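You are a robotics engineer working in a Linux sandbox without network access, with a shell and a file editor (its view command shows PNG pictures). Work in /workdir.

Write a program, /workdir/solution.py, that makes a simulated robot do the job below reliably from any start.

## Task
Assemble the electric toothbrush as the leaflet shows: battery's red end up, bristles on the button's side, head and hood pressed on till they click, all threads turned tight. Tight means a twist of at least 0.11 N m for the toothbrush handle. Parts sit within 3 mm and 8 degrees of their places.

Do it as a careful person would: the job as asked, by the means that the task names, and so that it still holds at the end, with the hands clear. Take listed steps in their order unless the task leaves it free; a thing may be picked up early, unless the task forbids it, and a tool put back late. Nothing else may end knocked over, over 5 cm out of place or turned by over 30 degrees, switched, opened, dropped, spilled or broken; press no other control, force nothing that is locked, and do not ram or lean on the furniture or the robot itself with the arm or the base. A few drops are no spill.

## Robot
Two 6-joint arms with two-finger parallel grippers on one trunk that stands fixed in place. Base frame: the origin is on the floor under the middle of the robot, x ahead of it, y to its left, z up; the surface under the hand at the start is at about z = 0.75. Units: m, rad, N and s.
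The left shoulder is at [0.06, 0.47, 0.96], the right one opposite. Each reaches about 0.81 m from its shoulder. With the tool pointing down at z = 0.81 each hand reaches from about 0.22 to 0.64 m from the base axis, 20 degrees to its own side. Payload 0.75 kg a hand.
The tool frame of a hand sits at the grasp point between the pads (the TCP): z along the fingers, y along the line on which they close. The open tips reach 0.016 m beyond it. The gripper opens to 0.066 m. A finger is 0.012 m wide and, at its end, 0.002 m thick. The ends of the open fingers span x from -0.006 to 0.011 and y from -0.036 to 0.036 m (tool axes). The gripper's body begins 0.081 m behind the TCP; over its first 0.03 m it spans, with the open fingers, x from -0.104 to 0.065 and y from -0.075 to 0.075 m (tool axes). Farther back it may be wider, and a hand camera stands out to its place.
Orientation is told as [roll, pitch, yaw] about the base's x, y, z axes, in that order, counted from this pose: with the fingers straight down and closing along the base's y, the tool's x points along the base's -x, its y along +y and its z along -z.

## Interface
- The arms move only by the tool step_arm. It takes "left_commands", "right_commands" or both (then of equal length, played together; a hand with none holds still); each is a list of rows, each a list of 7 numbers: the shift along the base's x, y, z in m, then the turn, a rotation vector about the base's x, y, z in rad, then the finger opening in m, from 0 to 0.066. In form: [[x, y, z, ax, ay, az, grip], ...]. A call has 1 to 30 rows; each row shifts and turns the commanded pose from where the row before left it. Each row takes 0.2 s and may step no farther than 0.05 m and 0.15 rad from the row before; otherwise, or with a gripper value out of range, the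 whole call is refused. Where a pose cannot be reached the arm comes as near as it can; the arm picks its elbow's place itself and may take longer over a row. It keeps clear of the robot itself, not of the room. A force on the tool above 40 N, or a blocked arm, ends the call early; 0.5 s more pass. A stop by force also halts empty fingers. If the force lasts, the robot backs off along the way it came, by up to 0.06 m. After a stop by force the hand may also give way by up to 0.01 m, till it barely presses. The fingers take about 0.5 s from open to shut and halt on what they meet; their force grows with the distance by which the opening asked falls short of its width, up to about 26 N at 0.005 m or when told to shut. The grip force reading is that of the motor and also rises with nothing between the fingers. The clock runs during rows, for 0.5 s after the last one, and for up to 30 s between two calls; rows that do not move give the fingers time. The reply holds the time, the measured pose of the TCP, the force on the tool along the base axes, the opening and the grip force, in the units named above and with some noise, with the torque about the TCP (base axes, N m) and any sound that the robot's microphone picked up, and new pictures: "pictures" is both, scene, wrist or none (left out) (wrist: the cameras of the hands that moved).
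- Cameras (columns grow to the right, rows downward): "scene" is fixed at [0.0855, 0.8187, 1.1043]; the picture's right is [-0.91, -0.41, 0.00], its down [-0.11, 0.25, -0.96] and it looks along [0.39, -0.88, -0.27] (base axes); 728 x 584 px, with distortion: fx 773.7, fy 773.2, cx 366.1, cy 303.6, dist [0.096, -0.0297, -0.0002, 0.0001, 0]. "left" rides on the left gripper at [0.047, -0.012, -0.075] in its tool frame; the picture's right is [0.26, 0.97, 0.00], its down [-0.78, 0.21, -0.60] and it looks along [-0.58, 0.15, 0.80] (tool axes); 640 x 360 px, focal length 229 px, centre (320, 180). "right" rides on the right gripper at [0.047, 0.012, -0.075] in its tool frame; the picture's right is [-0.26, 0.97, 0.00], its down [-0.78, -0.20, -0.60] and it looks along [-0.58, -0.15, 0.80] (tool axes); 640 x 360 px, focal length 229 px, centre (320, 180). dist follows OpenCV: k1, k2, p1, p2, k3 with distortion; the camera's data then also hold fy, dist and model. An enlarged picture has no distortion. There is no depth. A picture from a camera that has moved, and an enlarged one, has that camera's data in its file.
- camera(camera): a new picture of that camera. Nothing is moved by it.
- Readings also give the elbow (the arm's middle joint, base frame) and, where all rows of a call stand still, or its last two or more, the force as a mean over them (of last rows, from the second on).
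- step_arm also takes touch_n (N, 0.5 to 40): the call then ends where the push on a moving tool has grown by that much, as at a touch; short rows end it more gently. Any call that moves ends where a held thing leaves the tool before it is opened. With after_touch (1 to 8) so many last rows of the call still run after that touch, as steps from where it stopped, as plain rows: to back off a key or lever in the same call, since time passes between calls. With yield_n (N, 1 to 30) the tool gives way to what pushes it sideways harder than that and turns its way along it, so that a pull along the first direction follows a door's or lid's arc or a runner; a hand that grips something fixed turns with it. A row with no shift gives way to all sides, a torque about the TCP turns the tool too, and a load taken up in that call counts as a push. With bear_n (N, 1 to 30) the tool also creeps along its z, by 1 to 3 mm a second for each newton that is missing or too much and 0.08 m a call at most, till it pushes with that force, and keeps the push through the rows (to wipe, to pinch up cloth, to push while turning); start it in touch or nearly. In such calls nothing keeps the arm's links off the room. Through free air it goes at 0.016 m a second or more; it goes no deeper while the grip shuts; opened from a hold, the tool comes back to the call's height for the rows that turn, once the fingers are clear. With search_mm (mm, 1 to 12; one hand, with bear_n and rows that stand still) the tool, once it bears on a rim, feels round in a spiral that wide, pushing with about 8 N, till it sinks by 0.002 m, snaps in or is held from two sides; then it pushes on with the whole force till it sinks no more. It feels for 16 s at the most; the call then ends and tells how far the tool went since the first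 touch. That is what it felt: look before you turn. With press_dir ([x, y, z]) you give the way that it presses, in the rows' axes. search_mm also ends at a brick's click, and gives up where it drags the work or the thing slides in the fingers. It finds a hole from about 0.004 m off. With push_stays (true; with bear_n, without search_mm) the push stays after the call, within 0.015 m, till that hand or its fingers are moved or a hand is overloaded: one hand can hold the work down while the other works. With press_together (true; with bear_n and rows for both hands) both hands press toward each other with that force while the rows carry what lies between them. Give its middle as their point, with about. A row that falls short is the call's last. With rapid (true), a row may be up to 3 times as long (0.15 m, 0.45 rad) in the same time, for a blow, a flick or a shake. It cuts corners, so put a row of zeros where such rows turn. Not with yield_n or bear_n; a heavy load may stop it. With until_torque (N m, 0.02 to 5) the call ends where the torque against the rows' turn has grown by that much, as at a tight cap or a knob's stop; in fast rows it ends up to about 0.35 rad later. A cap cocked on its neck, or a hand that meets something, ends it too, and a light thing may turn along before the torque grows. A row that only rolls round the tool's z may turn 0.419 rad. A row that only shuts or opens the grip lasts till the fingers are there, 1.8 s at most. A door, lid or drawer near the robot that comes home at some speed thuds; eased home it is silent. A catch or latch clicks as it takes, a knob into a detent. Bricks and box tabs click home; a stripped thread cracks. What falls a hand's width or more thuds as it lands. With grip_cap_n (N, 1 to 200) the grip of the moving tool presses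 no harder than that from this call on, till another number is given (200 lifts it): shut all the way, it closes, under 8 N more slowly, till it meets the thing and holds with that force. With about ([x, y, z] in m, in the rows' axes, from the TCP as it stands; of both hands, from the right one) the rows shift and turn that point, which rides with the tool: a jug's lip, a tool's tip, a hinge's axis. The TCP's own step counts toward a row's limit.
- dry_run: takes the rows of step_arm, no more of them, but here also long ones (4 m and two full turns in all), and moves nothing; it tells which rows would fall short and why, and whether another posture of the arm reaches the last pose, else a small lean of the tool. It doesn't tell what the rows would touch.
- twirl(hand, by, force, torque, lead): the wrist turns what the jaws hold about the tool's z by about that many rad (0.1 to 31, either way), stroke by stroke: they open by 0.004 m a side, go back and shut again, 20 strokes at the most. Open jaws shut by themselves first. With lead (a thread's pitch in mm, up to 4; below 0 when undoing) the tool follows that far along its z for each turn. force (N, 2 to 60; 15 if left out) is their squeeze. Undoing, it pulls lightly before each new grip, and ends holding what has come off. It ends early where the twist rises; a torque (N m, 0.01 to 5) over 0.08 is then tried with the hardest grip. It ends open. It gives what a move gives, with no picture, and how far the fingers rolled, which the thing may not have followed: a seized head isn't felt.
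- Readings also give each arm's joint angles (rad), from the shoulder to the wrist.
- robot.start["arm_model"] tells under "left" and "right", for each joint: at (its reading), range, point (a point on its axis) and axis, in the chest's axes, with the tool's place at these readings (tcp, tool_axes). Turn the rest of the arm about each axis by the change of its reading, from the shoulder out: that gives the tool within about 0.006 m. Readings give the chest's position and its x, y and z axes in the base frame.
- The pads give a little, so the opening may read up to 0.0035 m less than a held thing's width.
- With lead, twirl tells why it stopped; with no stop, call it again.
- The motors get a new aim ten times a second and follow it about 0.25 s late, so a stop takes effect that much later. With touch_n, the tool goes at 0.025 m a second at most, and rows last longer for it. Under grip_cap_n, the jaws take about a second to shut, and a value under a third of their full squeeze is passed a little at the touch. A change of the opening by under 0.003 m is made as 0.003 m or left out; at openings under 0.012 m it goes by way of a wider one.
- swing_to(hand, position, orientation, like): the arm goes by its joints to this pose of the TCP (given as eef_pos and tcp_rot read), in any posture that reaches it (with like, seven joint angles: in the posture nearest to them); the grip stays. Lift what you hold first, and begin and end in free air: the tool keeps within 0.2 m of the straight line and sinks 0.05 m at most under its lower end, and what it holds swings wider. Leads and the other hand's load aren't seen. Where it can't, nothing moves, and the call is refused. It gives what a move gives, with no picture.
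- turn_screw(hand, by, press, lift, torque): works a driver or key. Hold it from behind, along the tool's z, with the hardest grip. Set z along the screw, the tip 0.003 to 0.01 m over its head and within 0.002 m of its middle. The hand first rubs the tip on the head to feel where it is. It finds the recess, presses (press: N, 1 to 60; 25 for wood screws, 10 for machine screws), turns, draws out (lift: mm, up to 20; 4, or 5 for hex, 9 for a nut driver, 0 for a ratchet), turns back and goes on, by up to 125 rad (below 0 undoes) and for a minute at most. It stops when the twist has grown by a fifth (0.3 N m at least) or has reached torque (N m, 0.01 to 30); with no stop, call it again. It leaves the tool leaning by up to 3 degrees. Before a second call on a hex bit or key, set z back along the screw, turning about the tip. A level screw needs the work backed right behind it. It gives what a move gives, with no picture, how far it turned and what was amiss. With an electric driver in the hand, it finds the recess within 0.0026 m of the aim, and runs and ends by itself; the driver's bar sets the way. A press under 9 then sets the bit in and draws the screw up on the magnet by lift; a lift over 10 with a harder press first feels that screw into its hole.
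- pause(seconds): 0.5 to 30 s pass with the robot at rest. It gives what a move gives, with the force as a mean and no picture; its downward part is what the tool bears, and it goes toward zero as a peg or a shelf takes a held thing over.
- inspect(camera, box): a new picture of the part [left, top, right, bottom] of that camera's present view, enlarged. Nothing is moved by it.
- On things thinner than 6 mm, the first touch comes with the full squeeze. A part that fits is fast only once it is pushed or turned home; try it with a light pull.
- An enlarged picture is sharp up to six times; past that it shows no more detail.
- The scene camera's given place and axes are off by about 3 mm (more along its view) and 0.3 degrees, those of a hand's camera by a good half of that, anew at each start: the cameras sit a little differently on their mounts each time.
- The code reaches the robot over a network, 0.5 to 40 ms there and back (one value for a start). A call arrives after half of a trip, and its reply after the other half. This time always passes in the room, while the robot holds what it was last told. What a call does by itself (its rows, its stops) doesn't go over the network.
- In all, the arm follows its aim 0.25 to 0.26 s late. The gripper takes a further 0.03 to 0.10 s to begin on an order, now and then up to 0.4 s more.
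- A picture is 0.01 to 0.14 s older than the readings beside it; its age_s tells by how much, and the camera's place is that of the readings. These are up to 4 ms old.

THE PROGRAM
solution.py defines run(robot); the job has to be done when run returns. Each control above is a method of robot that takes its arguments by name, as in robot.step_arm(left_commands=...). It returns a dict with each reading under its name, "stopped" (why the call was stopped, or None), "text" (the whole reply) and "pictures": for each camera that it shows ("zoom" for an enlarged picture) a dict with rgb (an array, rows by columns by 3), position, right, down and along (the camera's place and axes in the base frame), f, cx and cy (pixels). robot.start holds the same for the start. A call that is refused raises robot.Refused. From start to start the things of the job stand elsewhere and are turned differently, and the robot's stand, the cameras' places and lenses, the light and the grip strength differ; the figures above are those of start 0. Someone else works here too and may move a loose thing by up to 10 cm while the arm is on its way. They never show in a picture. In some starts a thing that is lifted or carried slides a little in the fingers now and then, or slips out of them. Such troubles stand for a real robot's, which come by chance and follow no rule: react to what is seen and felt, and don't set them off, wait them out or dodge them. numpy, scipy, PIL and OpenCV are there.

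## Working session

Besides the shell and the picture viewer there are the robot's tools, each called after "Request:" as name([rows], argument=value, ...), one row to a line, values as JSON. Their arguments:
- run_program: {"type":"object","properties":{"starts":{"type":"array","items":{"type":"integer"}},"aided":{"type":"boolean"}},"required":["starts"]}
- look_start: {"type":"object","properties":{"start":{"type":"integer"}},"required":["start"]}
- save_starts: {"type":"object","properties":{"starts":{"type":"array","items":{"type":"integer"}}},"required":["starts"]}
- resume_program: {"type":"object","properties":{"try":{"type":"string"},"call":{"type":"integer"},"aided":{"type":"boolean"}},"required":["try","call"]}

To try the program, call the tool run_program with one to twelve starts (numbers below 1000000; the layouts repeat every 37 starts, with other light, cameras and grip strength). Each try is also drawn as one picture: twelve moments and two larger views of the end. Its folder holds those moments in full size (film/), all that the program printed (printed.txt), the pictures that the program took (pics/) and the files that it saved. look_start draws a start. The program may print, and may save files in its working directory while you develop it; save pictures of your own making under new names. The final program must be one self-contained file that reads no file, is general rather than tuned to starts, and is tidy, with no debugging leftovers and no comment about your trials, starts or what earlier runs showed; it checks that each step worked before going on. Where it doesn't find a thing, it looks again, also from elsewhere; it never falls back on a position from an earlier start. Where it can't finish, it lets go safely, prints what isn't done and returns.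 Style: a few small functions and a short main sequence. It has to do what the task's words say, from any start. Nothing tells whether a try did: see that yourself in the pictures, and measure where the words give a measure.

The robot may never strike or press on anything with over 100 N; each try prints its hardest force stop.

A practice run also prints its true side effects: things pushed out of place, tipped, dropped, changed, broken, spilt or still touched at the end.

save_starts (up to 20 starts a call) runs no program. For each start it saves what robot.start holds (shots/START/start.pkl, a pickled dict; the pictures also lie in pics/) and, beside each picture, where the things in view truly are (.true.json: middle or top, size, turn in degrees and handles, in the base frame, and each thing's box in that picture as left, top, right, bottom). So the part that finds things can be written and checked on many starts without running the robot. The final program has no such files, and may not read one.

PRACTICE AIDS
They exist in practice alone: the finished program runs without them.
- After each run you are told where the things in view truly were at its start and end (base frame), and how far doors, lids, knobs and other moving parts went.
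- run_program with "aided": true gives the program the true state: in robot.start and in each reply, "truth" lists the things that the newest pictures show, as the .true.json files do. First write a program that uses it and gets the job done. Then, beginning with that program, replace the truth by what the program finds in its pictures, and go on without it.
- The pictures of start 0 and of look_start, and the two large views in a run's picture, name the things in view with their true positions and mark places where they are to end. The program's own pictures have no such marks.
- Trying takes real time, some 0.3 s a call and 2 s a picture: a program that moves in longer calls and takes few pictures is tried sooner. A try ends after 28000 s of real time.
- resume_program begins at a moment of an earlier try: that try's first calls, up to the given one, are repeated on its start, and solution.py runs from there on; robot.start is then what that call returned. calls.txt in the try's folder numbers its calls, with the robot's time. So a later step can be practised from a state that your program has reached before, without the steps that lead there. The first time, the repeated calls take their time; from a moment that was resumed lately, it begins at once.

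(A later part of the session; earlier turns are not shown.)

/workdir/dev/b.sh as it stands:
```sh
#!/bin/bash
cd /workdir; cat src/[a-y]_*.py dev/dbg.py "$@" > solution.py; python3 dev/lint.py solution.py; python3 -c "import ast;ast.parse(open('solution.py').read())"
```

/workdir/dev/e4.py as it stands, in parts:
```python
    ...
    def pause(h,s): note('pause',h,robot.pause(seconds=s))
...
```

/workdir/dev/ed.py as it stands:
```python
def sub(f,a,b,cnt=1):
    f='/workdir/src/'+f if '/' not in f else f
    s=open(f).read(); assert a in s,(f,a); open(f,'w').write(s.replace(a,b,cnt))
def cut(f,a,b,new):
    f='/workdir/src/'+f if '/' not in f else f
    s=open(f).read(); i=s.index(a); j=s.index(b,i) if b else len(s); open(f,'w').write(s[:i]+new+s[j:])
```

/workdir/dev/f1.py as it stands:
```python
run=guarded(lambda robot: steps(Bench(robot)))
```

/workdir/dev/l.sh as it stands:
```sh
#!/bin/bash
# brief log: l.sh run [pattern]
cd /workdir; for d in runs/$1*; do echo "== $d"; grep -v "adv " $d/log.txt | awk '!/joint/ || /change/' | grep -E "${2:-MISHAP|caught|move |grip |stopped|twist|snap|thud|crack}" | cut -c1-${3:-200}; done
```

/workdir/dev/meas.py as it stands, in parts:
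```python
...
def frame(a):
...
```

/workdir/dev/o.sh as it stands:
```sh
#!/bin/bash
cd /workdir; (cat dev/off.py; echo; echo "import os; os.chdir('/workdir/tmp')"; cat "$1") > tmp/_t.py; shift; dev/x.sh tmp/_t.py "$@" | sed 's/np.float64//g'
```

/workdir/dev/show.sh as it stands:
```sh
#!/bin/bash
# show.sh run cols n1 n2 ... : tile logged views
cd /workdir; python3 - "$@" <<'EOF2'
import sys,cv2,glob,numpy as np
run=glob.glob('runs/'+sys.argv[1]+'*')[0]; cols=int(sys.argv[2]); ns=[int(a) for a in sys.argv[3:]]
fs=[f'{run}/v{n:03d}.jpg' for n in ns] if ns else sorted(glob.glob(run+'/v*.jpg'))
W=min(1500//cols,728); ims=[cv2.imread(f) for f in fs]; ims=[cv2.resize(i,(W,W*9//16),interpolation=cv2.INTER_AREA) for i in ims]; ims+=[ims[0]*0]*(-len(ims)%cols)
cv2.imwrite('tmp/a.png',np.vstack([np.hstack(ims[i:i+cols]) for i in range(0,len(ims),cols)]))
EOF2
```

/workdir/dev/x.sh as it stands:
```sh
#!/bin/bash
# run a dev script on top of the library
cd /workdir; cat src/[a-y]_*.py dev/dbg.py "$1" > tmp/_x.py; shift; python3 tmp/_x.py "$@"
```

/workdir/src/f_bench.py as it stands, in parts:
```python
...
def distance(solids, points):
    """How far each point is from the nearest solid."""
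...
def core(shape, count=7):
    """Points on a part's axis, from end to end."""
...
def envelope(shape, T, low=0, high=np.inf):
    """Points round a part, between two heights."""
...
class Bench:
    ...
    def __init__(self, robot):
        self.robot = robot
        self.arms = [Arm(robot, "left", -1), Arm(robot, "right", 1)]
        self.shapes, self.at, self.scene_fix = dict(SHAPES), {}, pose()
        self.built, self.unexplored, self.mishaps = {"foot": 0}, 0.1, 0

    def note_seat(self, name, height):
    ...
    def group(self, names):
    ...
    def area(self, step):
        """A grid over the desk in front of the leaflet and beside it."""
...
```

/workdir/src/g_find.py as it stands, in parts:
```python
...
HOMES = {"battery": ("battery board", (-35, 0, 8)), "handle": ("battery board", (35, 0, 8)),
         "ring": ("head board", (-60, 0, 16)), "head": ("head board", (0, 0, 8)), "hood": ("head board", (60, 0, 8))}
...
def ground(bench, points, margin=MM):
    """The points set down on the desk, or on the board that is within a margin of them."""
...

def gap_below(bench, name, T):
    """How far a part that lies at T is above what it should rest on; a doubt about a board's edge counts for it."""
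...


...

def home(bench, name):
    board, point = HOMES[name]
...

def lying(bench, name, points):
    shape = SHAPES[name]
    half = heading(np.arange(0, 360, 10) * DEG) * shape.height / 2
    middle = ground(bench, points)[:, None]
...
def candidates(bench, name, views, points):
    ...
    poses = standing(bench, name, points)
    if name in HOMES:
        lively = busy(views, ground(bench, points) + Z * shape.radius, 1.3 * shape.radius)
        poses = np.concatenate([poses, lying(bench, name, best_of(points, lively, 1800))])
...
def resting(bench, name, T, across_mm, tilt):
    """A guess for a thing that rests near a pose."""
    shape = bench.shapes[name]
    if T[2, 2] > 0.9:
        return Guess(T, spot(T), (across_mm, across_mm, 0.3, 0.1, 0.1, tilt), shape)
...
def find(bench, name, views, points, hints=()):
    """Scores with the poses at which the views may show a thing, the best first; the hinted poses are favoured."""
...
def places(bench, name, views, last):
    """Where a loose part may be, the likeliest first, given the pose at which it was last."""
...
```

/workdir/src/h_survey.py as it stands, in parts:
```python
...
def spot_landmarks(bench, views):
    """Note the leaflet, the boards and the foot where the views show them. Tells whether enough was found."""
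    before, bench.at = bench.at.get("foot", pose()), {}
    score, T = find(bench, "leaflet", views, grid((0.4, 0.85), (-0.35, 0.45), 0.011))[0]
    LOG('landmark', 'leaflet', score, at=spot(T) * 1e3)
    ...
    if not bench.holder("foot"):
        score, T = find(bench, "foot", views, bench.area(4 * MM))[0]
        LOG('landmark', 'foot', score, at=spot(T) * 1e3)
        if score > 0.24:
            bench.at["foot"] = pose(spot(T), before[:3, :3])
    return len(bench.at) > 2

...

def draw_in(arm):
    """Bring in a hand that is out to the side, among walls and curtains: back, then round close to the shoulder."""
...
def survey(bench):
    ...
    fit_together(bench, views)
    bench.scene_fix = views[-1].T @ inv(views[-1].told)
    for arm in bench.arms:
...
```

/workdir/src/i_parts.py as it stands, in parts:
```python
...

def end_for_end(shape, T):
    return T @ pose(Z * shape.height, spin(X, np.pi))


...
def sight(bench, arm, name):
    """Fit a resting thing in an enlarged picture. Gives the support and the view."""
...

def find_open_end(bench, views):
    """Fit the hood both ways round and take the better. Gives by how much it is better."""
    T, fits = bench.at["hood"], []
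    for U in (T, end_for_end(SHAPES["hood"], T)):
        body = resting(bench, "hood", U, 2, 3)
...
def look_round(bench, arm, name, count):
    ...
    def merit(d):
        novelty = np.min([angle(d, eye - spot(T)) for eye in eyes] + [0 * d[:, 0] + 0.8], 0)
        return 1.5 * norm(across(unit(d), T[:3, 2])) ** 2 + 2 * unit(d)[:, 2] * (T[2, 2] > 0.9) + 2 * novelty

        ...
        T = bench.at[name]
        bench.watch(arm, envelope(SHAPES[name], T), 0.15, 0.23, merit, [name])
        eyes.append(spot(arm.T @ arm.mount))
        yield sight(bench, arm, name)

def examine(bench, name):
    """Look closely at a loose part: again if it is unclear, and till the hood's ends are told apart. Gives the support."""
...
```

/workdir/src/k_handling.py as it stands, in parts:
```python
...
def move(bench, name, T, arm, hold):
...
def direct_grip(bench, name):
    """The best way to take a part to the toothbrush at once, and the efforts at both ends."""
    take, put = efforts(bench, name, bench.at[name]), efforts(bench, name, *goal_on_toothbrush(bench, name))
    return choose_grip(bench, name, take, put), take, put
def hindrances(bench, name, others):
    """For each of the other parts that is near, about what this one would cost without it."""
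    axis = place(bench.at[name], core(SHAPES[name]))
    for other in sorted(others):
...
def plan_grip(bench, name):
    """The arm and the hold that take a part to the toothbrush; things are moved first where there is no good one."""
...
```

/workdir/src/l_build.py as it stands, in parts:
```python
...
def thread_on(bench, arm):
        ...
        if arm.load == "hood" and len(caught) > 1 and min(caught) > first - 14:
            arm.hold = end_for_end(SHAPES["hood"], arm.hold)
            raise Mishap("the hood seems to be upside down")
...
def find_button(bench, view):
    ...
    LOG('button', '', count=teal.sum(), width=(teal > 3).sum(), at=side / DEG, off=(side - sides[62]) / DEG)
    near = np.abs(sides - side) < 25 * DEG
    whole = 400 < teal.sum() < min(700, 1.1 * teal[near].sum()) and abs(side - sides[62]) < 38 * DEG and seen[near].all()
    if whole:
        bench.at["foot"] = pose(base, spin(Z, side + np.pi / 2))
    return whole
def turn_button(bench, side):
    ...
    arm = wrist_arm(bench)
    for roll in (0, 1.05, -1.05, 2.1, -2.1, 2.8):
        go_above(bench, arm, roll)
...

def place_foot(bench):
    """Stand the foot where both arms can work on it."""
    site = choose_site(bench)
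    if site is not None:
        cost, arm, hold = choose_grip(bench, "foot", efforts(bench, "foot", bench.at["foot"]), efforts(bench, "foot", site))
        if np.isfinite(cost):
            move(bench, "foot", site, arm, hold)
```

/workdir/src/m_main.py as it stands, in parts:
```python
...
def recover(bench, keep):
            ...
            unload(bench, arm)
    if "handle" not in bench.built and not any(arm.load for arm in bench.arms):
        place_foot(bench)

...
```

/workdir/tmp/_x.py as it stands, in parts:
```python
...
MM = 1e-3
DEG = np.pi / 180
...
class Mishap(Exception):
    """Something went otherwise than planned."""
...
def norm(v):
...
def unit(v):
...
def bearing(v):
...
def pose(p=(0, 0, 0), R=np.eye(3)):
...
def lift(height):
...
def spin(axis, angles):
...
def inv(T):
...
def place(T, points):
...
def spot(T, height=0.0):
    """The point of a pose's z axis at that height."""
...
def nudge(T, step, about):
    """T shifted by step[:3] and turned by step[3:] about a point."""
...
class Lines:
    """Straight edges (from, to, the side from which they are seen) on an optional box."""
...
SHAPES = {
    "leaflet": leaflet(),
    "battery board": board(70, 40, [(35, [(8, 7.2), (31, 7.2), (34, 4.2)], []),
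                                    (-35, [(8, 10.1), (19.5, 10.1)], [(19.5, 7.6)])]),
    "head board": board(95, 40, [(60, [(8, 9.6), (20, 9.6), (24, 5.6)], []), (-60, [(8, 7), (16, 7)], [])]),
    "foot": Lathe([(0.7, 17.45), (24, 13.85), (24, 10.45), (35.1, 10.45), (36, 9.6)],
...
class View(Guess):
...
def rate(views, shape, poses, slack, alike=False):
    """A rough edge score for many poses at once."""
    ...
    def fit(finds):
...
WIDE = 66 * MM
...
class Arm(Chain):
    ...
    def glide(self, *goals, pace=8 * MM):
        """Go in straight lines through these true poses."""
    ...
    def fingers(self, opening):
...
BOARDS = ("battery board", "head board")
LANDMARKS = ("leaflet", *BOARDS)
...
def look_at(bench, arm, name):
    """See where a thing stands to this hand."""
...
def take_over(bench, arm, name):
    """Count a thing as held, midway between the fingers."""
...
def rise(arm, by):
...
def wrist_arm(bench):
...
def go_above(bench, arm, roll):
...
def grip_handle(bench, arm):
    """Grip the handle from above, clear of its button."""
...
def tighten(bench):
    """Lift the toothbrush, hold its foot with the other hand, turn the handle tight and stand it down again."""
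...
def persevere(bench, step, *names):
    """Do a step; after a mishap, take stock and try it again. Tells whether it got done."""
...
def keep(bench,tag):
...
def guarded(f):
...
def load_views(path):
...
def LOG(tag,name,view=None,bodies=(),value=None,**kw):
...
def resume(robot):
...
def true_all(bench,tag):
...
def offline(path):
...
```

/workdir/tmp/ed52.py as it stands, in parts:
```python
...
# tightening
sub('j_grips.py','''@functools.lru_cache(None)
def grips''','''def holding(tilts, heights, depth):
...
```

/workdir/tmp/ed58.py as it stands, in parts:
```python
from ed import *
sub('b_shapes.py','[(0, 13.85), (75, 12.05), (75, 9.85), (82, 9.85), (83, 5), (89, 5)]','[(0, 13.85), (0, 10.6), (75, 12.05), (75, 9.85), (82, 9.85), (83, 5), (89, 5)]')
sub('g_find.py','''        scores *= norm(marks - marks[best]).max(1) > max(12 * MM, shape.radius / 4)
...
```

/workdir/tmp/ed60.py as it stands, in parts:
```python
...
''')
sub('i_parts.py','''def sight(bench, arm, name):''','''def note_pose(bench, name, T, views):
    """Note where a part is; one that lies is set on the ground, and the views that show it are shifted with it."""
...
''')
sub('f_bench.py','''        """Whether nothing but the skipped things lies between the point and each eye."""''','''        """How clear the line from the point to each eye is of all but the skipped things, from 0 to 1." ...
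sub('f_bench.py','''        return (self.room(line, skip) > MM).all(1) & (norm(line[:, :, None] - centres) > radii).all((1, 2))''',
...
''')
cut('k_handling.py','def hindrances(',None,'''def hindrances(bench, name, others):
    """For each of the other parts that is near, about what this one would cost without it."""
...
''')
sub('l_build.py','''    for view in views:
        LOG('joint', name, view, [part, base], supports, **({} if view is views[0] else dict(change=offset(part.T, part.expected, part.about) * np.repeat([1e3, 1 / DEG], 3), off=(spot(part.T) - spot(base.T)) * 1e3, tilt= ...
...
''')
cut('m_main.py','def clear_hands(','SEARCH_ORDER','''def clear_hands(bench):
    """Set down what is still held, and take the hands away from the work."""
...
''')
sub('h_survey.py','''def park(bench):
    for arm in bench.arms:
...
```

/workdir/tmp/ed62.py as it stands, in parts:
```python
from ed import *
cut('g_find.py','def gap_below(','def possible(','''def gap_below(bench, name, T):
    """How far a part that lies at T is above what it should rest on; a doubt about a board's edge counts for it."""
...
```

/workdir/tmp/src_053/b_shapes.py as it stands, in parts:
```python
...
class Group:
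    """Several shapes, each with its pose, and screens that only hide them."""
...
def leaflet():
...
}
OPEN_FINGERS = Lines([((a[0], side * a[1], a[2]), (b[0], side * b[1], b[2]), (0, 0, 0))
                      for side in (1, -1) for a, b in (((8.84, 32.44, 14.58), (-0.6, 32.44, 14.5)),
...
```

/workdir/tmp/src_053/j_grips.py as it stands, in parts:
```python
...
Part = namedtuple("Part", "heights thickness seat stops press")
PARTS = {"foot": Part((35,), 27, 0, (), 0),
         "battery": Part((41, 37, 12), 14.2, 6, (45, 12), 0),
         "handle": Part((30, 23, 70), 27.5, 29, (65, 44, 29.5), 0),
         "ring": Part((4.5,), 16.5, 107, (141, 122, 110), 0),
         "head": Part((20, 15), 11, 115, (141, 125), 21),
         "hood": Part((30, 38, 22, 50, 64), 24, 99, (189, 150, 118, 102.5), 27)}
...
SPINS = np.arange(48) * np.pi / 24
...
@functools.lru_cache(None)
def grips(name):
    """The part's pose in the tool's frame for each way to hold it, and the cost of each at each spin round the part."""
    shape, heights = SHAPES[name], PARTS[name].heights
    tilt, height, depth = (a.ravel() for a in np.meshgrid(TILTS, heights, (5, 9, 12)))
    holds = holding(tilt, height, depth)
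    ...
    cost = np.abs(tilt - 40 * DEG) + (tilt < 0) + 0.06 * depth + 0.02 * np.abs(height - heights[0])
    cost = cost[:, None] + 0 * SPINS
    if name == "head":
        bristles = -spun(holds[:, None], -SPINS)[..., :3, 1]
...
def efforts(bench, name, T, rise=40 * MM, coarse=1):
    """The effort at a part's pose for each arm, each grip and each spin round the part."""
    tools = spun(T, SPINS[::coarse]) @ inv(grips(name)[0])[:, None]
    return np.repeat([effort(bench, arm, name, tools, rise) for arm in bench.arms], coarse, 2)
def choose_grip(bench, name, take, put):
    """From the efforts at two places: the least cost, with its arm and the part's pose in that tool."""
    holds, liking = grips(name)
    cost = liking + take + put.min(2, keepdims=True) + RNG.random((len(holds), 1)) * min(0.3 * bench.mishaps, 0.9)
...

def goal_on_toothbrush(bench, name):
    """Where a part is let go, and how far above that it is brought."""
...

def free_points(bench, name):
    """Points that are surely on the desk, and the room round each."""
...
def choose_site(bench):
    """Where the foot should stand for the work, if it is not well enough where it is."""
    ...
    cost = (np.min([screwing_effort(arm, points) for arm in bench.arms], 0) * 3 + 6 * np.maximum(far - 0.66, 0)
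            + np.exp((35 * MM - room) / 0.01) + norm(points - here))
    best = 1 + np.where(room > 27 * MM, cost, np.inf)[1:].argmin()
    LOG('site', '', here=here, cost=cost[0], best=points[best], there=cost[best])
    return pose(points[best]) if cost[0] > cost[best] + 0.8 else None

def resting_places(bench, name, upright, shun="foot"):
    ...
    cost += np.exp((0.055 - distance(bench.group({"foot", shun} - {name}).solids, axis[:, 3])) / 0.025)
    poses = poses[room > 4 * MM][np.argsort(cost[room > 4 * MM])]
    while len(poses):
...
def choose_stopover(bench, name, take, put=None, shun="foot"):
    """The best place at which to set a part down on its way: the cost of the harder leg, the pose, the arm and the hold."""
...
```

View /workdir/runs/055_start1021/film.png

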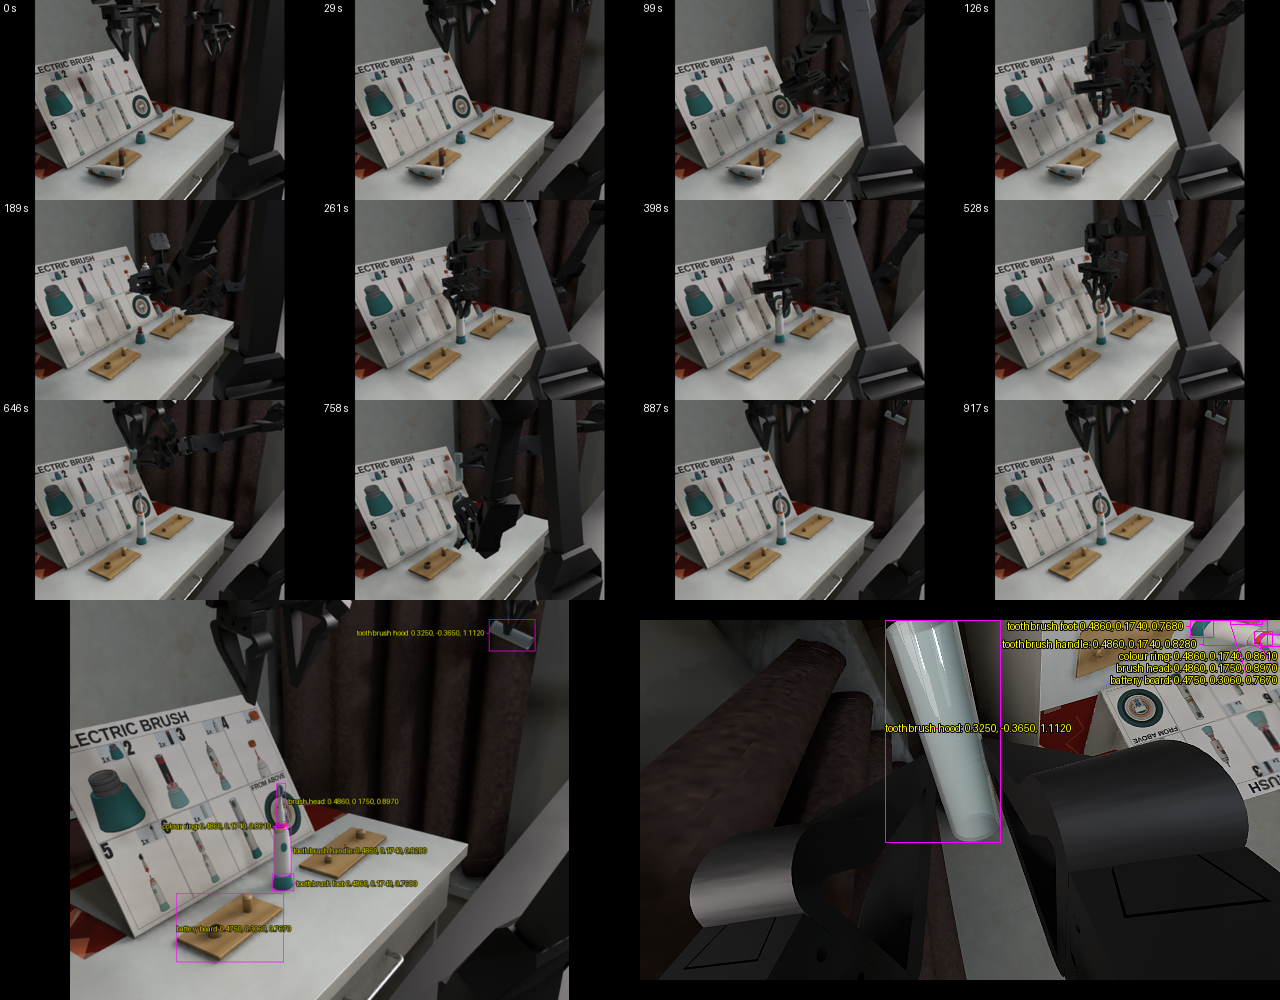

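```bash
cd /workdir && cat > dev/t36.py <<'EOF'
import types,os
seen=set(); ims=[]
for f in sorted(glob.glob('/workdir/runs/*/views*.pkl'),reverse=True):
    s=int(f.split('start')[1].split('/')[0])
    if s%37 in seen or int(f.split('runs/')[1][:3])<40: continue
    try: V,at=load_views(f)
    except Exception as e: continue
    if not all(k in at for k in LANDMARKS): continue
    seen.add(s%37)
    L=at['leaflet']; fr=inv(L)
    corners=np.vstack([place(fr@at[n],SHAPES[n].members[0][0].points) for n in BOARDS]); y0=corners[:,1].min()
    edge=Lines([((-350,0,0),(350,0,0),(0,0,0))],2.5)
    ys,yaws=np.meshgrid(np.arange(-.5,y0+.005,.002),np.arange(-7,7.1,.5)*DEG,indexing='ij')
    P=(L@pose(ys.reshape(-1,1)*Y,spin(Z,yaws.ravel()))); t=time.time()
    sc=rate(V,edge,P,3).reshape(ys.shape); m=sc.max(1)
    pk=[i for i in range(len(m)) if m[i]==m[max(0,i-6):i+7].max()]; pk=sorted(pk,key=lambda i:-m[i])[:3]
    T=P.reshape(*ys.shape,4,4)[pk[0],sc[pk[0]].argmax()]
    print(s,s%37,'boards',round(y0*1e3),[(round(ys[i,0]*1e3),round(m[i],2)) for i in pk],'x',round(T[0,3]*1e3),'yaw',round(bearing(T[:3,1])/DEG,1),round(time.time()-t,1))
EOF
dev/x.sh dev/t36.py | sed 's/np.float64//g'; dev/l.sh 055_start1017 "MISHAP|foot |meet|clasp|footgrip|tight|TRUTH mis" 200 | tail -16
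```

```text
1021 22 boards -231 [(-366, (0.79)), (-492, (0.5)), (-228, (0.34))] x 290 yaw 0.1 1.1
1020 21 boards -244 [(-354, (0.4)), (-338, (0.38)), (-384, (0.31))] x 186 yaw -0.1 1.7
1019 20 boards -312 [(-374, (0.69)), (-500, (0.3)), (-462, (0.19))] x 290 yaw 0.0 1.4
1018 19 boards -276 [(-364, (0.48)), (-396, (0.45)), (-346, (0.43))] x 196 yaw 0.5 1.5
1017 18 boards -275 [(-378, (0.72)), (-500, (0.25)), (-286, (0.18))] x 285 yaw -0.1 1.8
1016 17 boards -283 [(-302, (0.46)), (-396, (0.15)), (-432, (0.09))] x 216 yaw -0.3 1.6
127 16 boards -235 [(-372, (0.76)), (-500, (0.5)), (-230, (0.34))] x 292 yaw -0.3 1.8
126 15 boards -225 [(-368, (0.79)), (-442, (0.42)), (-222, (0.23))] x 241 yaw -0.3 1.8
125 14 boards -278 [(-404, (0.43)), (-374, (0.41)), (-484, (0.37))] x 160 yaw 0.1 1.6
124 13 boards -252 [(-342, (0.39)), (-362, (0.32)), (-390, (0.32))] x 212 yaw -0.0 1.7
152 4 boards -245 [(-376, (0.71)), (-498, (0.27)), (-448, (0.2))] x 295 yaw 0.4 1.6
120 9 boards -269 [(-296, (0.51)), (-424, (0.14)), (-378, (0.12))] x 211 yaw -1.4 0.9
118 7 boards -261 [(-376, (0.71)), (-452, (0.34)), (-270, (0.21))] x 242 yaw 0.2 1.4
117 6 boards -259 [(-362, (0.39)), (-344, (0.35)), (-386, (0.29))] x 196 yaw 0.3 1.5
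113 2 boards -273 [(-366, (0.77)), (-500, (0.47)), (-278, (0.11))] x 287 yaw -0.0 0.8
114 3 boards -284 [(-376, (0.7)), (-458, (0.43)), (-414, (0.24))] x 233 yaw 0.8 1.4
82 8 boards -259 [(-340, (0.46)), (-362, (0.43)), (-388, (0.37))] x 206 yaw 0.0 1.5
75 1 boards -290 [(-374, (0.52)), (-402, (0.48)), (-480, (0.2))] x 186 yaw 0.2 1.3
49 12 boards -271 [(-376, (0.76)), (-496, (0.47)), (-266, (0.13))] x 289 yaw -0.2 1.4
48 11 boards -268 [(-358, (0.73)), (-266, (0.19)), (-500, (0.19))] x 339 yaw 0.2 1.3
47 10 boards -252 [(-344, (0.72)), (-470, (0.4)), (-248, (0.14))] x 284 yaw -0.1 1.5
37 0 boards -271 [(-376, (0.74)), (-500, (0.29)), (-268, (0.29))] x 285 yaw -0.1 1.5
42 5 boards -224 [(-358, (0.45)), (-332, (0.42)), (-384, (0.39))] x 193 yaw 0.4 1.6
- drop foot -0.0
79 sight foot [0.62]
- drop foot -0.0
80 sight foot [0.64]
- drop foot 0.0
- clasp  miss=[0.4,-0.3,1.7] tilt=[-0.34,0.29]
81 sight foot [0.56]
- drop foot -0.0
82 sight foot [0.56]
- drop foot -0.0
83 sight foot [0.65]
- drop foot -0.0
84 sight foot [0.61]
- drop foot -0.0
85 sight foot [0.55]
- drop foot -0.0
```

```bash
cd /workdir && grep -n -B14 -A3 MISHAP runs/055_start1017/log.txt | grep -v "adv\|drop" | cut -c1-220; grep -h "^[0-9]* foot " runs/05*/log.txt | awk '{printf "%s ", $3}'
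```

```text
161-- gap handle gap=23.6 force=32.6
162-- twisted  F=[0.2,1.1,18.2] z=104.5
163-45 joint handle [0.59, 0.66]
164-46 joint handle [0.59, 0.66] change=[-0.19,-0.29,-0.95,-0.26,0.18,-0.01] off=[0.0,0.2,24.1] tilt=[0.23,0.52] spin=-0.01
165-   TRUTH screwing the handle down foot[424,81,768]y90t0 battery[424,81,781]y-88t0 ring[493,-62,770]y-98t0 handle[424,81,828]y65t0 head[483,-121,790]y-98t0 hood[358,-166,762]y-18t90
166-   [s5 @305 t=163 545MB]
167-- meet  cost=1.0 at=[0.42,0.1,0.88] here=[0.42,0.08,0.75]
168-47 sight foot [0.65]
172-- clasp  miss=[-0.3,1.1,-0.5] tilt=[-0.12,0.28]
173-- gap handle gap=23.4 force=33.1
174-48 foot  0.29 change=[2.1,0.1,-10.9,-0.5,0.1,0.1]
175:   MISHAP @338 Mishap('the toothbrush is not to be seen in the hand') tighten:2057 grip_foot:2024
176-   TRUTH mishap foot[427,105,859]y76t1 battery[426,105,872]y-102t1 ring[493,-62,770]y-98t0 handle[426,104,919]y51t1 head[483,-121,790]y-98t0 hood[358,-166,762]y-18t90
177-   [m339 @339 t=165 545MB]
178-- landmark leaflet 0.39 at=[662.1,83.9,750.7]
0.58 0.59 0.59 0.61 0.52 0.46 0.58 0.58 0.63 0.29 0.56 0.62 0.59 0.62 
```

```bash
cd /workdir && dev/show.sh 055_start1017 2 47 48; sed -n 178,260p runs/055_start1017/log.txt | grep -v "adv\|drop\|find \|sight" | cut -c1-200 | head -30
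```

```text
- landmark leaflet 0.39 at=[662.1,83.9,750.7]
- landmark boards [0.55, 0.61] at=[[434.0,281.4,749.9],[481.9,-125.8,749.9]]
- landmark foot 0.48 at=[426.8,102.6,750.0]
- respin  [0.62, 0.47] by=0.0
52 ends hood [0.56, 0.5]
54 ends hood [0.58, 0.54]
56 ends hood [0.57, 0.56]
58 ends hood [0.57, 0.54]
- meet  cost=1.0 at=[0.43,0.1,0.87] here=[0.43,0.1,0.75]
- clasp  miss=[-0.01,0.63,-0.52] tilt=[-0.17,-0.31]
- gap handle gap=23.6 force=32.7
60 foot  0.56 change=[0.2,-0.5,1.9,-0.8,0.8,0.0]
- footgrip  miss=[0.45,-0.57,0.21] gap=32.2
   [both @435 t=270 770MB]
- tight  [0.0, 0.13, 0.13, 0.15, 0.15, 0.16, 0.17, 0.18, 0.2, 0.18, 0.19, 0.2, 0.23, 0.25] idle=0.01
61 load foot 0.58 change=[0.6,0.9,-1.6,1.1,-1.3,-0.0]
- down foot miss=[-1.3,0.8,0.4]
   TRUTH tightening the handle foot[430,105,768]y31t0 ring[493,-62,770]y-98t0 handle[430,105,828]y-9t0 head[483,-121,790]y-98t0 hood[358,-166,762]y-18t90
   [s6 @473 t=273 770MB]
- grip ring cost=1.7 tilt=35.0 left=0.0 take=0.35
- grasp ring miss=[-0.06,0.13,-0.19] turn=[0.15,0.38,-0.09]
- gap ring gap=15.1 force=32.9
   [ring_held @492 t=274 770MB]
64 load ring 0.64 change=[1.3,1.1,-3.5,-0.5,0.2,-0.1]
   [ring_brought @499 t=276 770MB]
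65 joint ring [0.5, 0.54]
66 joint ring [0.5, 0.54] change=[-0.1,-0.29,-0.24,-0.63,0.08,0.01] off=[0.9,-0.1,141.2] tilt=[0.4,2.3] spin=89.9
67 joint ring [0.44, 0.55]
68 joint ring [0.44, 0.55] change=[0.3,0.4,2.1,0.6,0.2,0.0] off=[-1.1,-0.3,142.2] tilt=[0.0,-0.7] spin=89.7
69 joint ring [0.45, 0.55]
```

View /workdir/tmp/a.png

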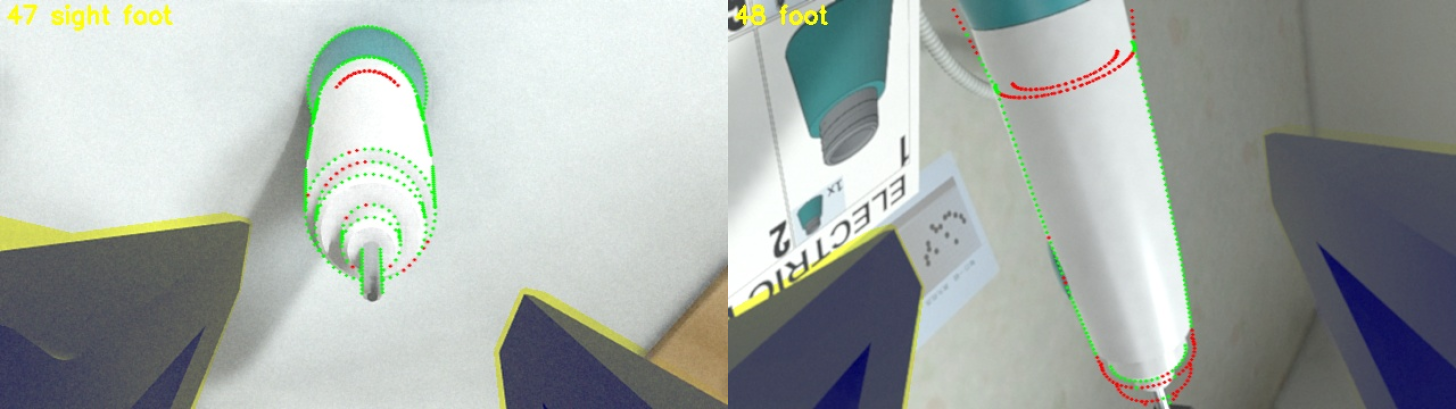

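```bash
cd /workdir && cat > tmp/ed63.py <<'EOF'
from ed import *
# button
sub('l_build.py','''    near = np.abs(sides - side) < 25 * DEG
    whole = 400 < teal.sum() < min(700, 1.1 * teal[near].sum()) and abs(side - sides[62]) < 38 * DEG and seen[near].all()
''','''    near = np.abs(sides - side) < 25 * DEG
    whole = (37 < (teal > 3).sum() < 53 and teal.sum() < 1.1 * teal[near].sum()
             and abs(side - sides[62]) < 38 * DEG and seen[near].all())
''')
sub('l_build.py','(0, 1.05, -1.05, 2.1, -2.1, 2.8):','(0, 1, -1, 1.9, -1.9, 2.8, -2.8, 0.5, -0.5, 1.45, -1.45, 2.35, -2.35):')
# ends
sub('i_parts.py','''def end_for_end(shape, T):
    return T @ pose(Z * shape.height, spin(X, np.pi))
''','''def end_for_end(name, T):
    """The pose at which the thick stretch of a part fills the same room the other way round."""
    return T @ pose(Z * (75 * MM if name == "handle" else SHAPES[name].height), spin(X, np.pi))
''')
sub('i_parts.py','end_for_end(SHAPES["hood"], T)','end_for_end("hood", T)')
sub('l_build.py','end_for_end(SHAPES["hood"], arm.hold)','end_for_end("hood", arm.hold)')
sub('i_parts.py','''def find_open_end(''','''def sight_both_ways(bench, arm, name):
    """Sight a part, and also the other way round if it is a handle or a battery that lies."""
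    fits = [(*sight(bench, arm, name), bench.at[name])]
    if name in ("handle", "battery") and lies(bench.at[name]):
        bench.at[name] = end_for_end(name, bench.at[name])
        fits.append((*sight(bench, arm, name), bench.at[name]))
    support, view, bench.at[name] = max(fits, key=lambda fit: fit[0])
    return support, view


def find_open_end(''')
sub('i_parts.py','yield sight(bench, arm, name)','yield sight_both_ways(bench, arm, name)')
sub('i_parts.py','2 * unit(d)[:, 2] * (T[2, 2] > 0.9) + 2 * novelty','2 * unit(d)[:, 2] * (not lies(T)) + 2 * novelty')
sub('i_parts.py','envelope(SHAPES[name], T), 0.15','envelope(bench.shapes[name], T), 0.15')
cut('g_find.py','def gap_below(','def home(','''def lies(T):
    return abs(T[2, 2]) < 0.9


def gap_below(bench, name, T):
    """How far a part that lies at T is above what it should rest on; a doubt about a board's edge counts for it."""
    solids, axis = Group([(bench.shapes[name], T)]).solids, place(T, core(bench.shapes[name], 25))
    least, most = (distance(solids, ground(bench, axis, margin * MM)).min() for margin in (4, -4))
    return np.clip(0, least, most) * lies(T)


def possible(bench, name, T):
    """Whether a part at T would neither float nor be sunk in the desk or the leaflet."""
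    behind = bench.group(["leaflet"]).solids
    sunk = max(radius - distance(behind, spot(T @ P)) for P, _, radius in bench.shapes[name].solids)
    return abs(gap_below(bench, name, T)) < 9 * MM and sunk < 6 * MM


''')
sub('g_find.py','''def lying(bench, name, points):
    shape = SHAPES[name]''','''def lying(bench, name, points):
    shape = bench.shapes[name]''')
sub('g_find.py','''    if name in HOMES:
        lively''','''    if name in HOMES or name == "foot" and bench.mishaps:
        lively''')
sub('h_survey.py','''        score, T = find(bench, "foot", views, bench.area(4 * MM))[0]
''','''        score, T = find(bench, "foot", views, bench.area(4 * MM), before)[0]
''')
sub('h_survey.py','''    before, bench.at = bench.at.get("foot", pose()), {}
''','''    before, bench.at = [T for name, T in bench.at.items() if name == "foot" and not lies(T)], {}
''')
sub('h_survey.py','''            bench.at["foot"] = pose(spot(T), before[:3, :3])
''','''            bench.at["foot"] = T if lies(T) or not before else pose(spot(T), before[0][:3, :3])
''')
# desk edge
sub('h_survey.py','''def draw_in(arm):''','''def board_limits(bench):
    """The least and the greatest coordinates of the boards, in the leaflet's frame."""
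    edges = np.vstack([place(bench.at[name], SHAPES[name].members[0][0].points) for name in BOARDS])
    edges = place(inv(bench.at["leaflet"]), edges)
    return edges.min(0), edges.max(0)


def find_desk_edge(bench, views):
    """A frame whose y counts from a line that is surely on the desk: near its edge if that is clear, else the boards'."""
    front = board_limits(bench)[0][1]
    ys, turns = np.meshgrid(np.arange(front - 0.16, front - 0.03, 2 * MM), np.arange(-7, 7.1, 0.5) * DEG)
    poses = bench.at["leaflet"] @ pose(ys.reshape(-1, 1) * Y, spin(Z, turns.ravel()))
    scores = rate(views, DESK_EDGE, poses, 3)
    LOG('edge', '', scores.max(), y=ys.ravel()[scores.argmax()] * 1e3, front=front * 1e3)
    return poses[scores.argmax()] @ pose(Y * 30 * MM) if scores.max() > 0.58 else bench.at["leaflet"] @ pose(Y * front)


def draw_in(arm):''')
sub('h_survey.py','''    bench.scene_fix = views[-1]''','''    bench.edge = find_desk_edge(bench, views)
    bench.scene_fix = views[-1]''')
sub('f_bench.py','''        self.shapes, self.at, self.scene_fix = dict(SHAPES), {}, pose()
''','''        self.shapes, self.at, self.scene_fix = dict(SHAPES), {}, pose()
        self.edge = self.site = None
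''')
sub('b_shapes.py','''OPEN_FINGERS =''','''DESK_EDGE = Lines([((-350, 0, 0), (350, 0, 0), (0, 0, 0))], 2.5)
OPEN_FINGERS =''')
cut('j_grips.py','def goal_on_toothbrush(','def free_points(','''def destination(bench, name):
    """Where a part is let go, and how far above that it is brought."""
    if name == "foot":
        return bench.site, 40 * MM
    stops = PARTS[name].stops
    return bench.at["foot"] @ lift(stops[-1]), (stops[0] + 22 - stops[-1]) * MM


def surely_on_desk(bench, points, margin):
    """Whether each point lies behind the desk's edge and no farther to the side than the boards do, by a margin."""
    low, high = board_limits(bench)
    x = place(inv(bench.at["leaflet"]), points)[..., 0]
    return (place(inv(bench.edge), points)[..., 1] > margin) & (x > low[0] + margin) & (x < high[0] - margin)


''')
for f in ('k_handling.py','l_build.py'): sub(f,'goal_on_toothbrush','destination',9)
# grips
sub('j_grips.py','Part((35,), 27','Part((35, 30), 27')
sub('j_grips.py','def grips(name):','def grips(name, shape):')
sub('j_grips.py','''    shape, heights = SHAPES[name], PARTS[name].heights
''','''    heights = PARTS[name].heights
''')
sub('j_grips.py','''    cost = cost[:, None] + 0 * SPINS
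''','''    out_of_view = np.maximum(spot(holds)[:, 0] - 34 * MM, 0) / (10 * MM)
    cost = (cost + np.minimum(out_of_view, 2))[:, None] + 0 * SPINS
''')
sub('j_grips.py','inv(grips(name)[0])','inv(grips(name, bench.shapes[name])[0])')
sub('j_grips.py','holds, liking = grips(name)','holds, liking = grips(name, bench.shapes[name])')
sub('j_grips.py','''    shape = SHAPES[name]
    points, room = free_points''','''    shape = bench.shapes[name]
    points, room = free_points''')
sub('j_grips.py','''    return pose(points[best]) if cost[0] > cost[best] + 0.8 else None''','''    return pose(points[best]) if cost[0] > cost[best] + 0.5 or lies(bench.at["foot"]) else None''')
sub('k_handling.py','axis = place(bench.at[name], core(SHAPES[name]))','axis = place(bench.at[name], core(bench.shapes[name]))')
cut('l_build.py','def place_foot(',None,'''def place_foot(bench):
    """Stand the foot where both arms can work on it, with all that is on it if it has fallen over."""
    bench.site = choose_site(bench)
    if lies(bench.at["foot"]):
        examine(bench, "foot")
        move(bench, "foot", bench.site, *plan_grip(bench, "foot"))
    elif bench.site is not None:
        (cost, arm, hold), _, _ = direct_grip(bench, "foot")
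        if np.isfinite(cost):
            move(bench, "foot", bench.site, arm, hold)
''')
sub('m_main.py','''    if "handle" not in bench.built and not any(arm.load for arm in bench.arms):
''','''    if not any(arm.load for arm in bench.arms) and ("handle" not in bench.built or lies(bench.at["foot"])):
''')
EOF
PYTHONPATH=dev python3 tmp/ed63.py && dev/b.sh dev/f1.py; cat dev/f2.py; cat > dev/t35.py <<'EOF'
b=offline('/workdir/runs/055_start1021/keep_s8.pkl'); name='hood'
V,_=load_views(sorted(glob.glob('/workdir/runs/055_start1021/views*.pkl'),key=len)[0]); b.edge=find_desk_edge(b,V); print(spot(b.edge))
(cost,arm,hold),take,put=direct_grip(b,name); print(cost); t=time.time()
c,T,arm,hold=choose_stopover(b,name,take,put); print(c,spot(T,.042),T[:3,2],time.time()-t)
b=offline('/workdir/runs/055_start1021/keep_s1.pkl'); b.edge=find_desk_edge(b,V); print(choose_site(b))
V,at=load_views(sorted(glob.glob('/workdir/runs/055_start1018/views*.pkl'),key=len)[0]); b=offline('/workdir/runs/055_start1018/keep_s1.pkl'); b.at=at
print([(spot(T,.054).round(3),T[:3,2].round(2)) for T in places(b,'handle',V,[])])
EOF
dev/o.sh dev/t35.py; tail -5 tmp/log.txt
```

```text
def main(robot):
    bench=resume(robot); bench.total=0; steps(bench,bench.step)
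run=guarded(main)
[0.321 0.205 0.752]
8.608000214497178
2.6847038460120807 [ 0.338 -0.007  0.762] [-0. -1.  0.] 5.562766790390015
[[1.    0.    0.    0.343]
 [0.    1.    0.    0.123]
 [0.    0.    1.    0.75 ]
 [0.    0.    0.    1.   ]]
[(array([0.45 , 0.204, 0.763]), array([ 0.32,  0.95, -0.03])), (array([0.44 , 0.174, 0.764]), array([-0.35, -0.94,  0.03])), (array([ 0.35 , -0.046,  0.77 ]), array([-0.72, -0.69,  0.  ])), (array([0.461, 0.269, 0.763]), array([0.1 , 0.99, 0.05]))]
- site  here=[0.49,0.17,0.75] cost=0.77 best=[0.34,0.12,0.75] there=0.17
- find handle 0.5 at=[450.3,203.3,763.3] axis=[0.32,0.95,-0.03]
- find handle 0.38 at=[439.9,173.8,763.9] axis=[-0.35,-0.94,0.03]
- find handle 0.21 at=[350.2,-46.2,769.6] axis=[-0.72,-0.69,0.0]
- find handle 0.21 at=[461.1,268.9,762.6] axis=[0.1,0.99,0.05]
```

```bash
cd /workdir && cat > tmp/ed64.py <<'EOF'
from ed import *
sub('j_grips.py','''def free_points(bench''','''def brink(bench, points):
    """A cost for being so near the desk's edge that a part might roll off it."""
    return 0.3 * np.exp((0.03 - place(inv(bench.edge), points)[..., 1]) / 0.025)


def free_points(bench''')
sub('j_grips.py','''            + np.exp((35 * MM - room) / 0.01) + norm(points - here))''','''            + np.exp((35 * MM - room) / 0.01) + norm(points - here) + brink(bench, points))''')
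sub('j_grips.py','''    poses = poses[room > 4 * MM][np''','''    cost += brink(bench, axis[:, 3])
    poses = poses[room > 4 * MM][np''')
EOF
PYTHONPATH=dev python3 tmp/ed64.py; cat > dev/f3.py <<'EOF'
def main(robot):
    bench=resume(robot); bench.total=0; bench.edge=bench.site=None
    def fall(bench):
        if bench.mishaps: return tighten(bench)
        arm=wrist_arm(bench); go_above(bench,arm,-1); look_at(bench,arm,'foot'); grip_handle(bench,arm); take_over(bench,arm,'foot'); rise(arm,30*MM)
        arm.glide(nudge(arm.T,np.array([0,0,0,.55,0,0]),arm.T[:3,3])); arm.fingers(WIDE); bench.robot.pause(seconds=2); raise Mishap('test')
    print(persevere(bench,fall)); true_all(bench,'end'); keep(bench,'end')
run=guarded(main)
EOF
dev/b.sh dev/f3.py; grep "s5 @" runs/055_start1019/log.txt
```

```text
   [s5 @344 t=169 526MB]
```

Request:
resume_program(try="055_start1019", call=344, aided=true)

```text
start 1019: the program ran to its end; ended at 812 s after 266 calls; force stops 0; side effects: none; picture: runs/056_start1019/film.png
truly, at the start (base frame, m): toothbrush foot middle [0.49, 0.025, 0.768], turned -77.0 degrees; toothbrush battery middle [0.435, 0.12, 0.761], turned 168.0 degrees; colour ring middle [0.449, -0.1, 0.77], turned -113.0 degrees; toothbrush handle middle [0.341, 0.102, 0.763], turned 74.0 degrees; brush head middle [0.425, -0.155, 0.79], turned -113.0 degrees; toothbrush hood middle [0.549, -0.123, 0.762], turned -171.0 degrees; brush head board middle [0.425, -0.155, 0.762], turned -113.0 degrees; battery board middle [0.421, 0.215, 0.767], turned -97.0 degrees; toothbrush leaflet middle [0.665, 0.04, 0.883], turned -90.0 degrees; right desk drawer middle [0.49, 0.047, 0.649], slid to 0.0 (shut 0.0, open 0.35)
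truly, at the end (base frame, m): toothbrush foot middle [0.414, 0.065, 0.768], turned 148.0 degrees; colour ring middle [0.449, -0.1, 0.77], turned -113.0 degrees; toothbrush handle middle [0.414, 0.065, 0.828], turned -150.0 degrees; brush head middle [0.425, -0.155, 0.79], turned -113.0 degrees; toothbrush hood middle [0.549, -0.123, 0.762], turned -171.0 degrees; battery board middle [0.422, 0.215, 0.767], turned -96.0 degrees; toothbrush leaflet middle [0.665, 0.04, 0.883], turned -90.0 degrees; brush head board middle [0.425, -0.155, 0.762], turned -113.0 degrees; right desk drawer middle [0.49, 0.047, 0.649], slid to 0.0 (shut 0.0, open 0.35); round cap middle [0.833, -0.05, 0.829], turned -82.0 degrees
truly, parts that move: right desk drawer slides from 0 (shut) to 350 (open) mm: 0 at the start, 0 to 0 on the way, 0 at the end; hand soap pump slides from 0 (shut) to 13 (open) mm: -0 at the start, -0 to -0 on the way, -0 at the end; left desk drawer slides from 0 (shut) to 350 (open) mm: 0 at the start, 0 to 0 on the way, 0 at the end; laptop lid turns from 0 (shut) to 135 (open) degrees: -0 at the start, -0 to -0 on the way, -0 at the end; sprayer button slides from 0 (shut) to 4 (open) mm: -0 at the start, -0 to -0 on the way, -0 at the end
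from 055_start1019/keep_s5.pkl 0.063
Mishap: test
Mishap: the left arm stopped: stopped (left hand): the held thing left the tool; the commanded pose is now the measured one
True
```

```bash
cd /workdir; grep -v "adv\|drop \|find " runs/056_start1019/log.txt | cut -c1-200 | sed 's/ring\[.*handle/handle/; s/head\[.*//' | head -70
```

```text
0 sight foot [0.69]
- clasp  miss=[1.4,0.2,-0.3] tilt=[0.05,0.18]
- gap handle gap=23.4 force=33.0
   MISHAP @361 Mishap('test') fall:2462
   TRUTH mishap foot[380,3,766]y-179t93 battery[380,-12,765]y-177t93 handle[380,-57,763]y175t93 
   [m362 @362 t=2 170MB]
- landmark leaflet 0.49 at=[664.0,34.8,750.5]
- landmark boards [0.61, 0.65] at=[[422.2,211.0,749.7],[425.4,-159.8,749.8]]
- landmark foot 0.45 at=[380.6,16.9,766.4]
- edge  0.75 y=-373.4 front=-311.4
1 sight ring [0.65]
- respin  [0.6, 0.46] by=0.0
2 sight head [0.6]
3 sight hood [0.62]
4 ends hood [0.62, 0.52]
5 sight hood [0.64]
6 ends hood [0.63, 0.53]
- site  here=[0.38,0.02,0.77] cost=0.5 best=[0.4,0.06,0.75] there=0.1
7 sight foot [0.54]
- grip foot cost=5.0 tilt=62.0 left=0.0 take=0.04
- move foot to=[460.0,65.1,767.4] axis=[-1.0,0.0,0.0] tilt=90.0 left=1.0
8 sight foot [0.48]
- grasp foot miss=[0.45,-0.45,0.9] turn=[0.37,0.31,0.03]
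- gap foot gap=26.6 force=32.8
   !432 swing_to {'stopped': 'stopped (left hand): the held thing left the tool; the commanded pose is now the measured one', 'stopped (left hand)': 'the held thing left the tool; the commanded pose i
   MISHAP @433 Halt('the left arm stopped: stopped (left hand): the held thing left the tool; the commanded pose is now the measured one') put_down:1755 carry:1740 travel:996 swing:748 _act2:2413 act:
   TRUTH mishap foot[433,61,766]y125t93 handle[383,27,763]y121t93 
   [m434 @434 t=105 589MB]
- landmark leaflet 0.54 at=[663.2,34.1,750.2]
- landmark boards [0.63, 0.67] at=[[421.8,210.7,749.5],[425.1,-160.0,749.5]]
- landmark foot 0.43 at=[447.6,66.6,766.3]
- edge  0.76 y=-374.1 front=-312.1
9 sight ring [0.66]
- respin  [0.62, 0.45] by=0.0
10 sight head [0.62]
11 sight hood [0.58]
12 ends hood [0.58, 0.52]
13 sight hood [0.55]
14 ends hood [0.57, 0.53]
15 sight hood [0.61]
16 ends hood [0.58, 0.51]
- site  here=[0.45,0.07,0.77] cost=0.67 best=[0.41,0.06,0.75] there=0.08
17 sight foot [0.52]
- grip foot cost=1.7 tilt=62.0 left=1.0 take=0.05
- move foot to=[413.5,64.2,750.0] axis=[0.0,0.0,1.0] tilt=62.0 left=1.0
18 sight foot [0.51]
- grasp foot miss=[-1.3,0.6,-0.5] turn=[0.25,-0.16,0.3]
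- gap foot gap=26.1 force=33.1
- refused left q=[1.0,0.7,1.4,-0.3,0.7,-0.9] to=[0.9,0.3,2.1,0.2,-0.4,-0.1]
19 load foot 0.58 change=[0.76,-0.34,0.05,0.48,0.32,0.02]
- down foot miss=[-1.3,1.0,1.3]
20 sight foot [0.5]
- meet  cost=1.0 at=[0.42,0.09,0.88] here=[0.41,0.06,0.75]
21 sight foot [0.61]
- clasp  miss=[0.04,-0.84,-0.36] tilt=[-0.36,0.24]
- gap handle gap=23.4 force=32.9
22 foot  0.55 change=[-0.6,-0.2,0.2,-1.8,0.8,0.1]
- footgrip  miss=[-0.32,-0.69,-0.5] gap=32.2
   [both @569 t=214 835MB]
- tight  [0.0, 0.17, 0.17, 0.17, 0.22, 0.13, 0.14, 0.17, 0.2, 0.19, 0.21, 0.21, 0.25] idle=0.02
23 load foot 0.6 change=[0.6,0.5,-0.4,0.7,-1.1,0.0]
- down foot miss=[-0.8,0.7,1.5]
24 sight foot [0.62]
   TRUTH end foot[414,65,768]y148t0 handle[414,65,828]y-150t0 
   [end @610 t=216 835MB]
```

```bash
cd /workdir && dev/b.sh dev/f1.py; cp -r src tmp/src_057
```

```text
(no output)
```

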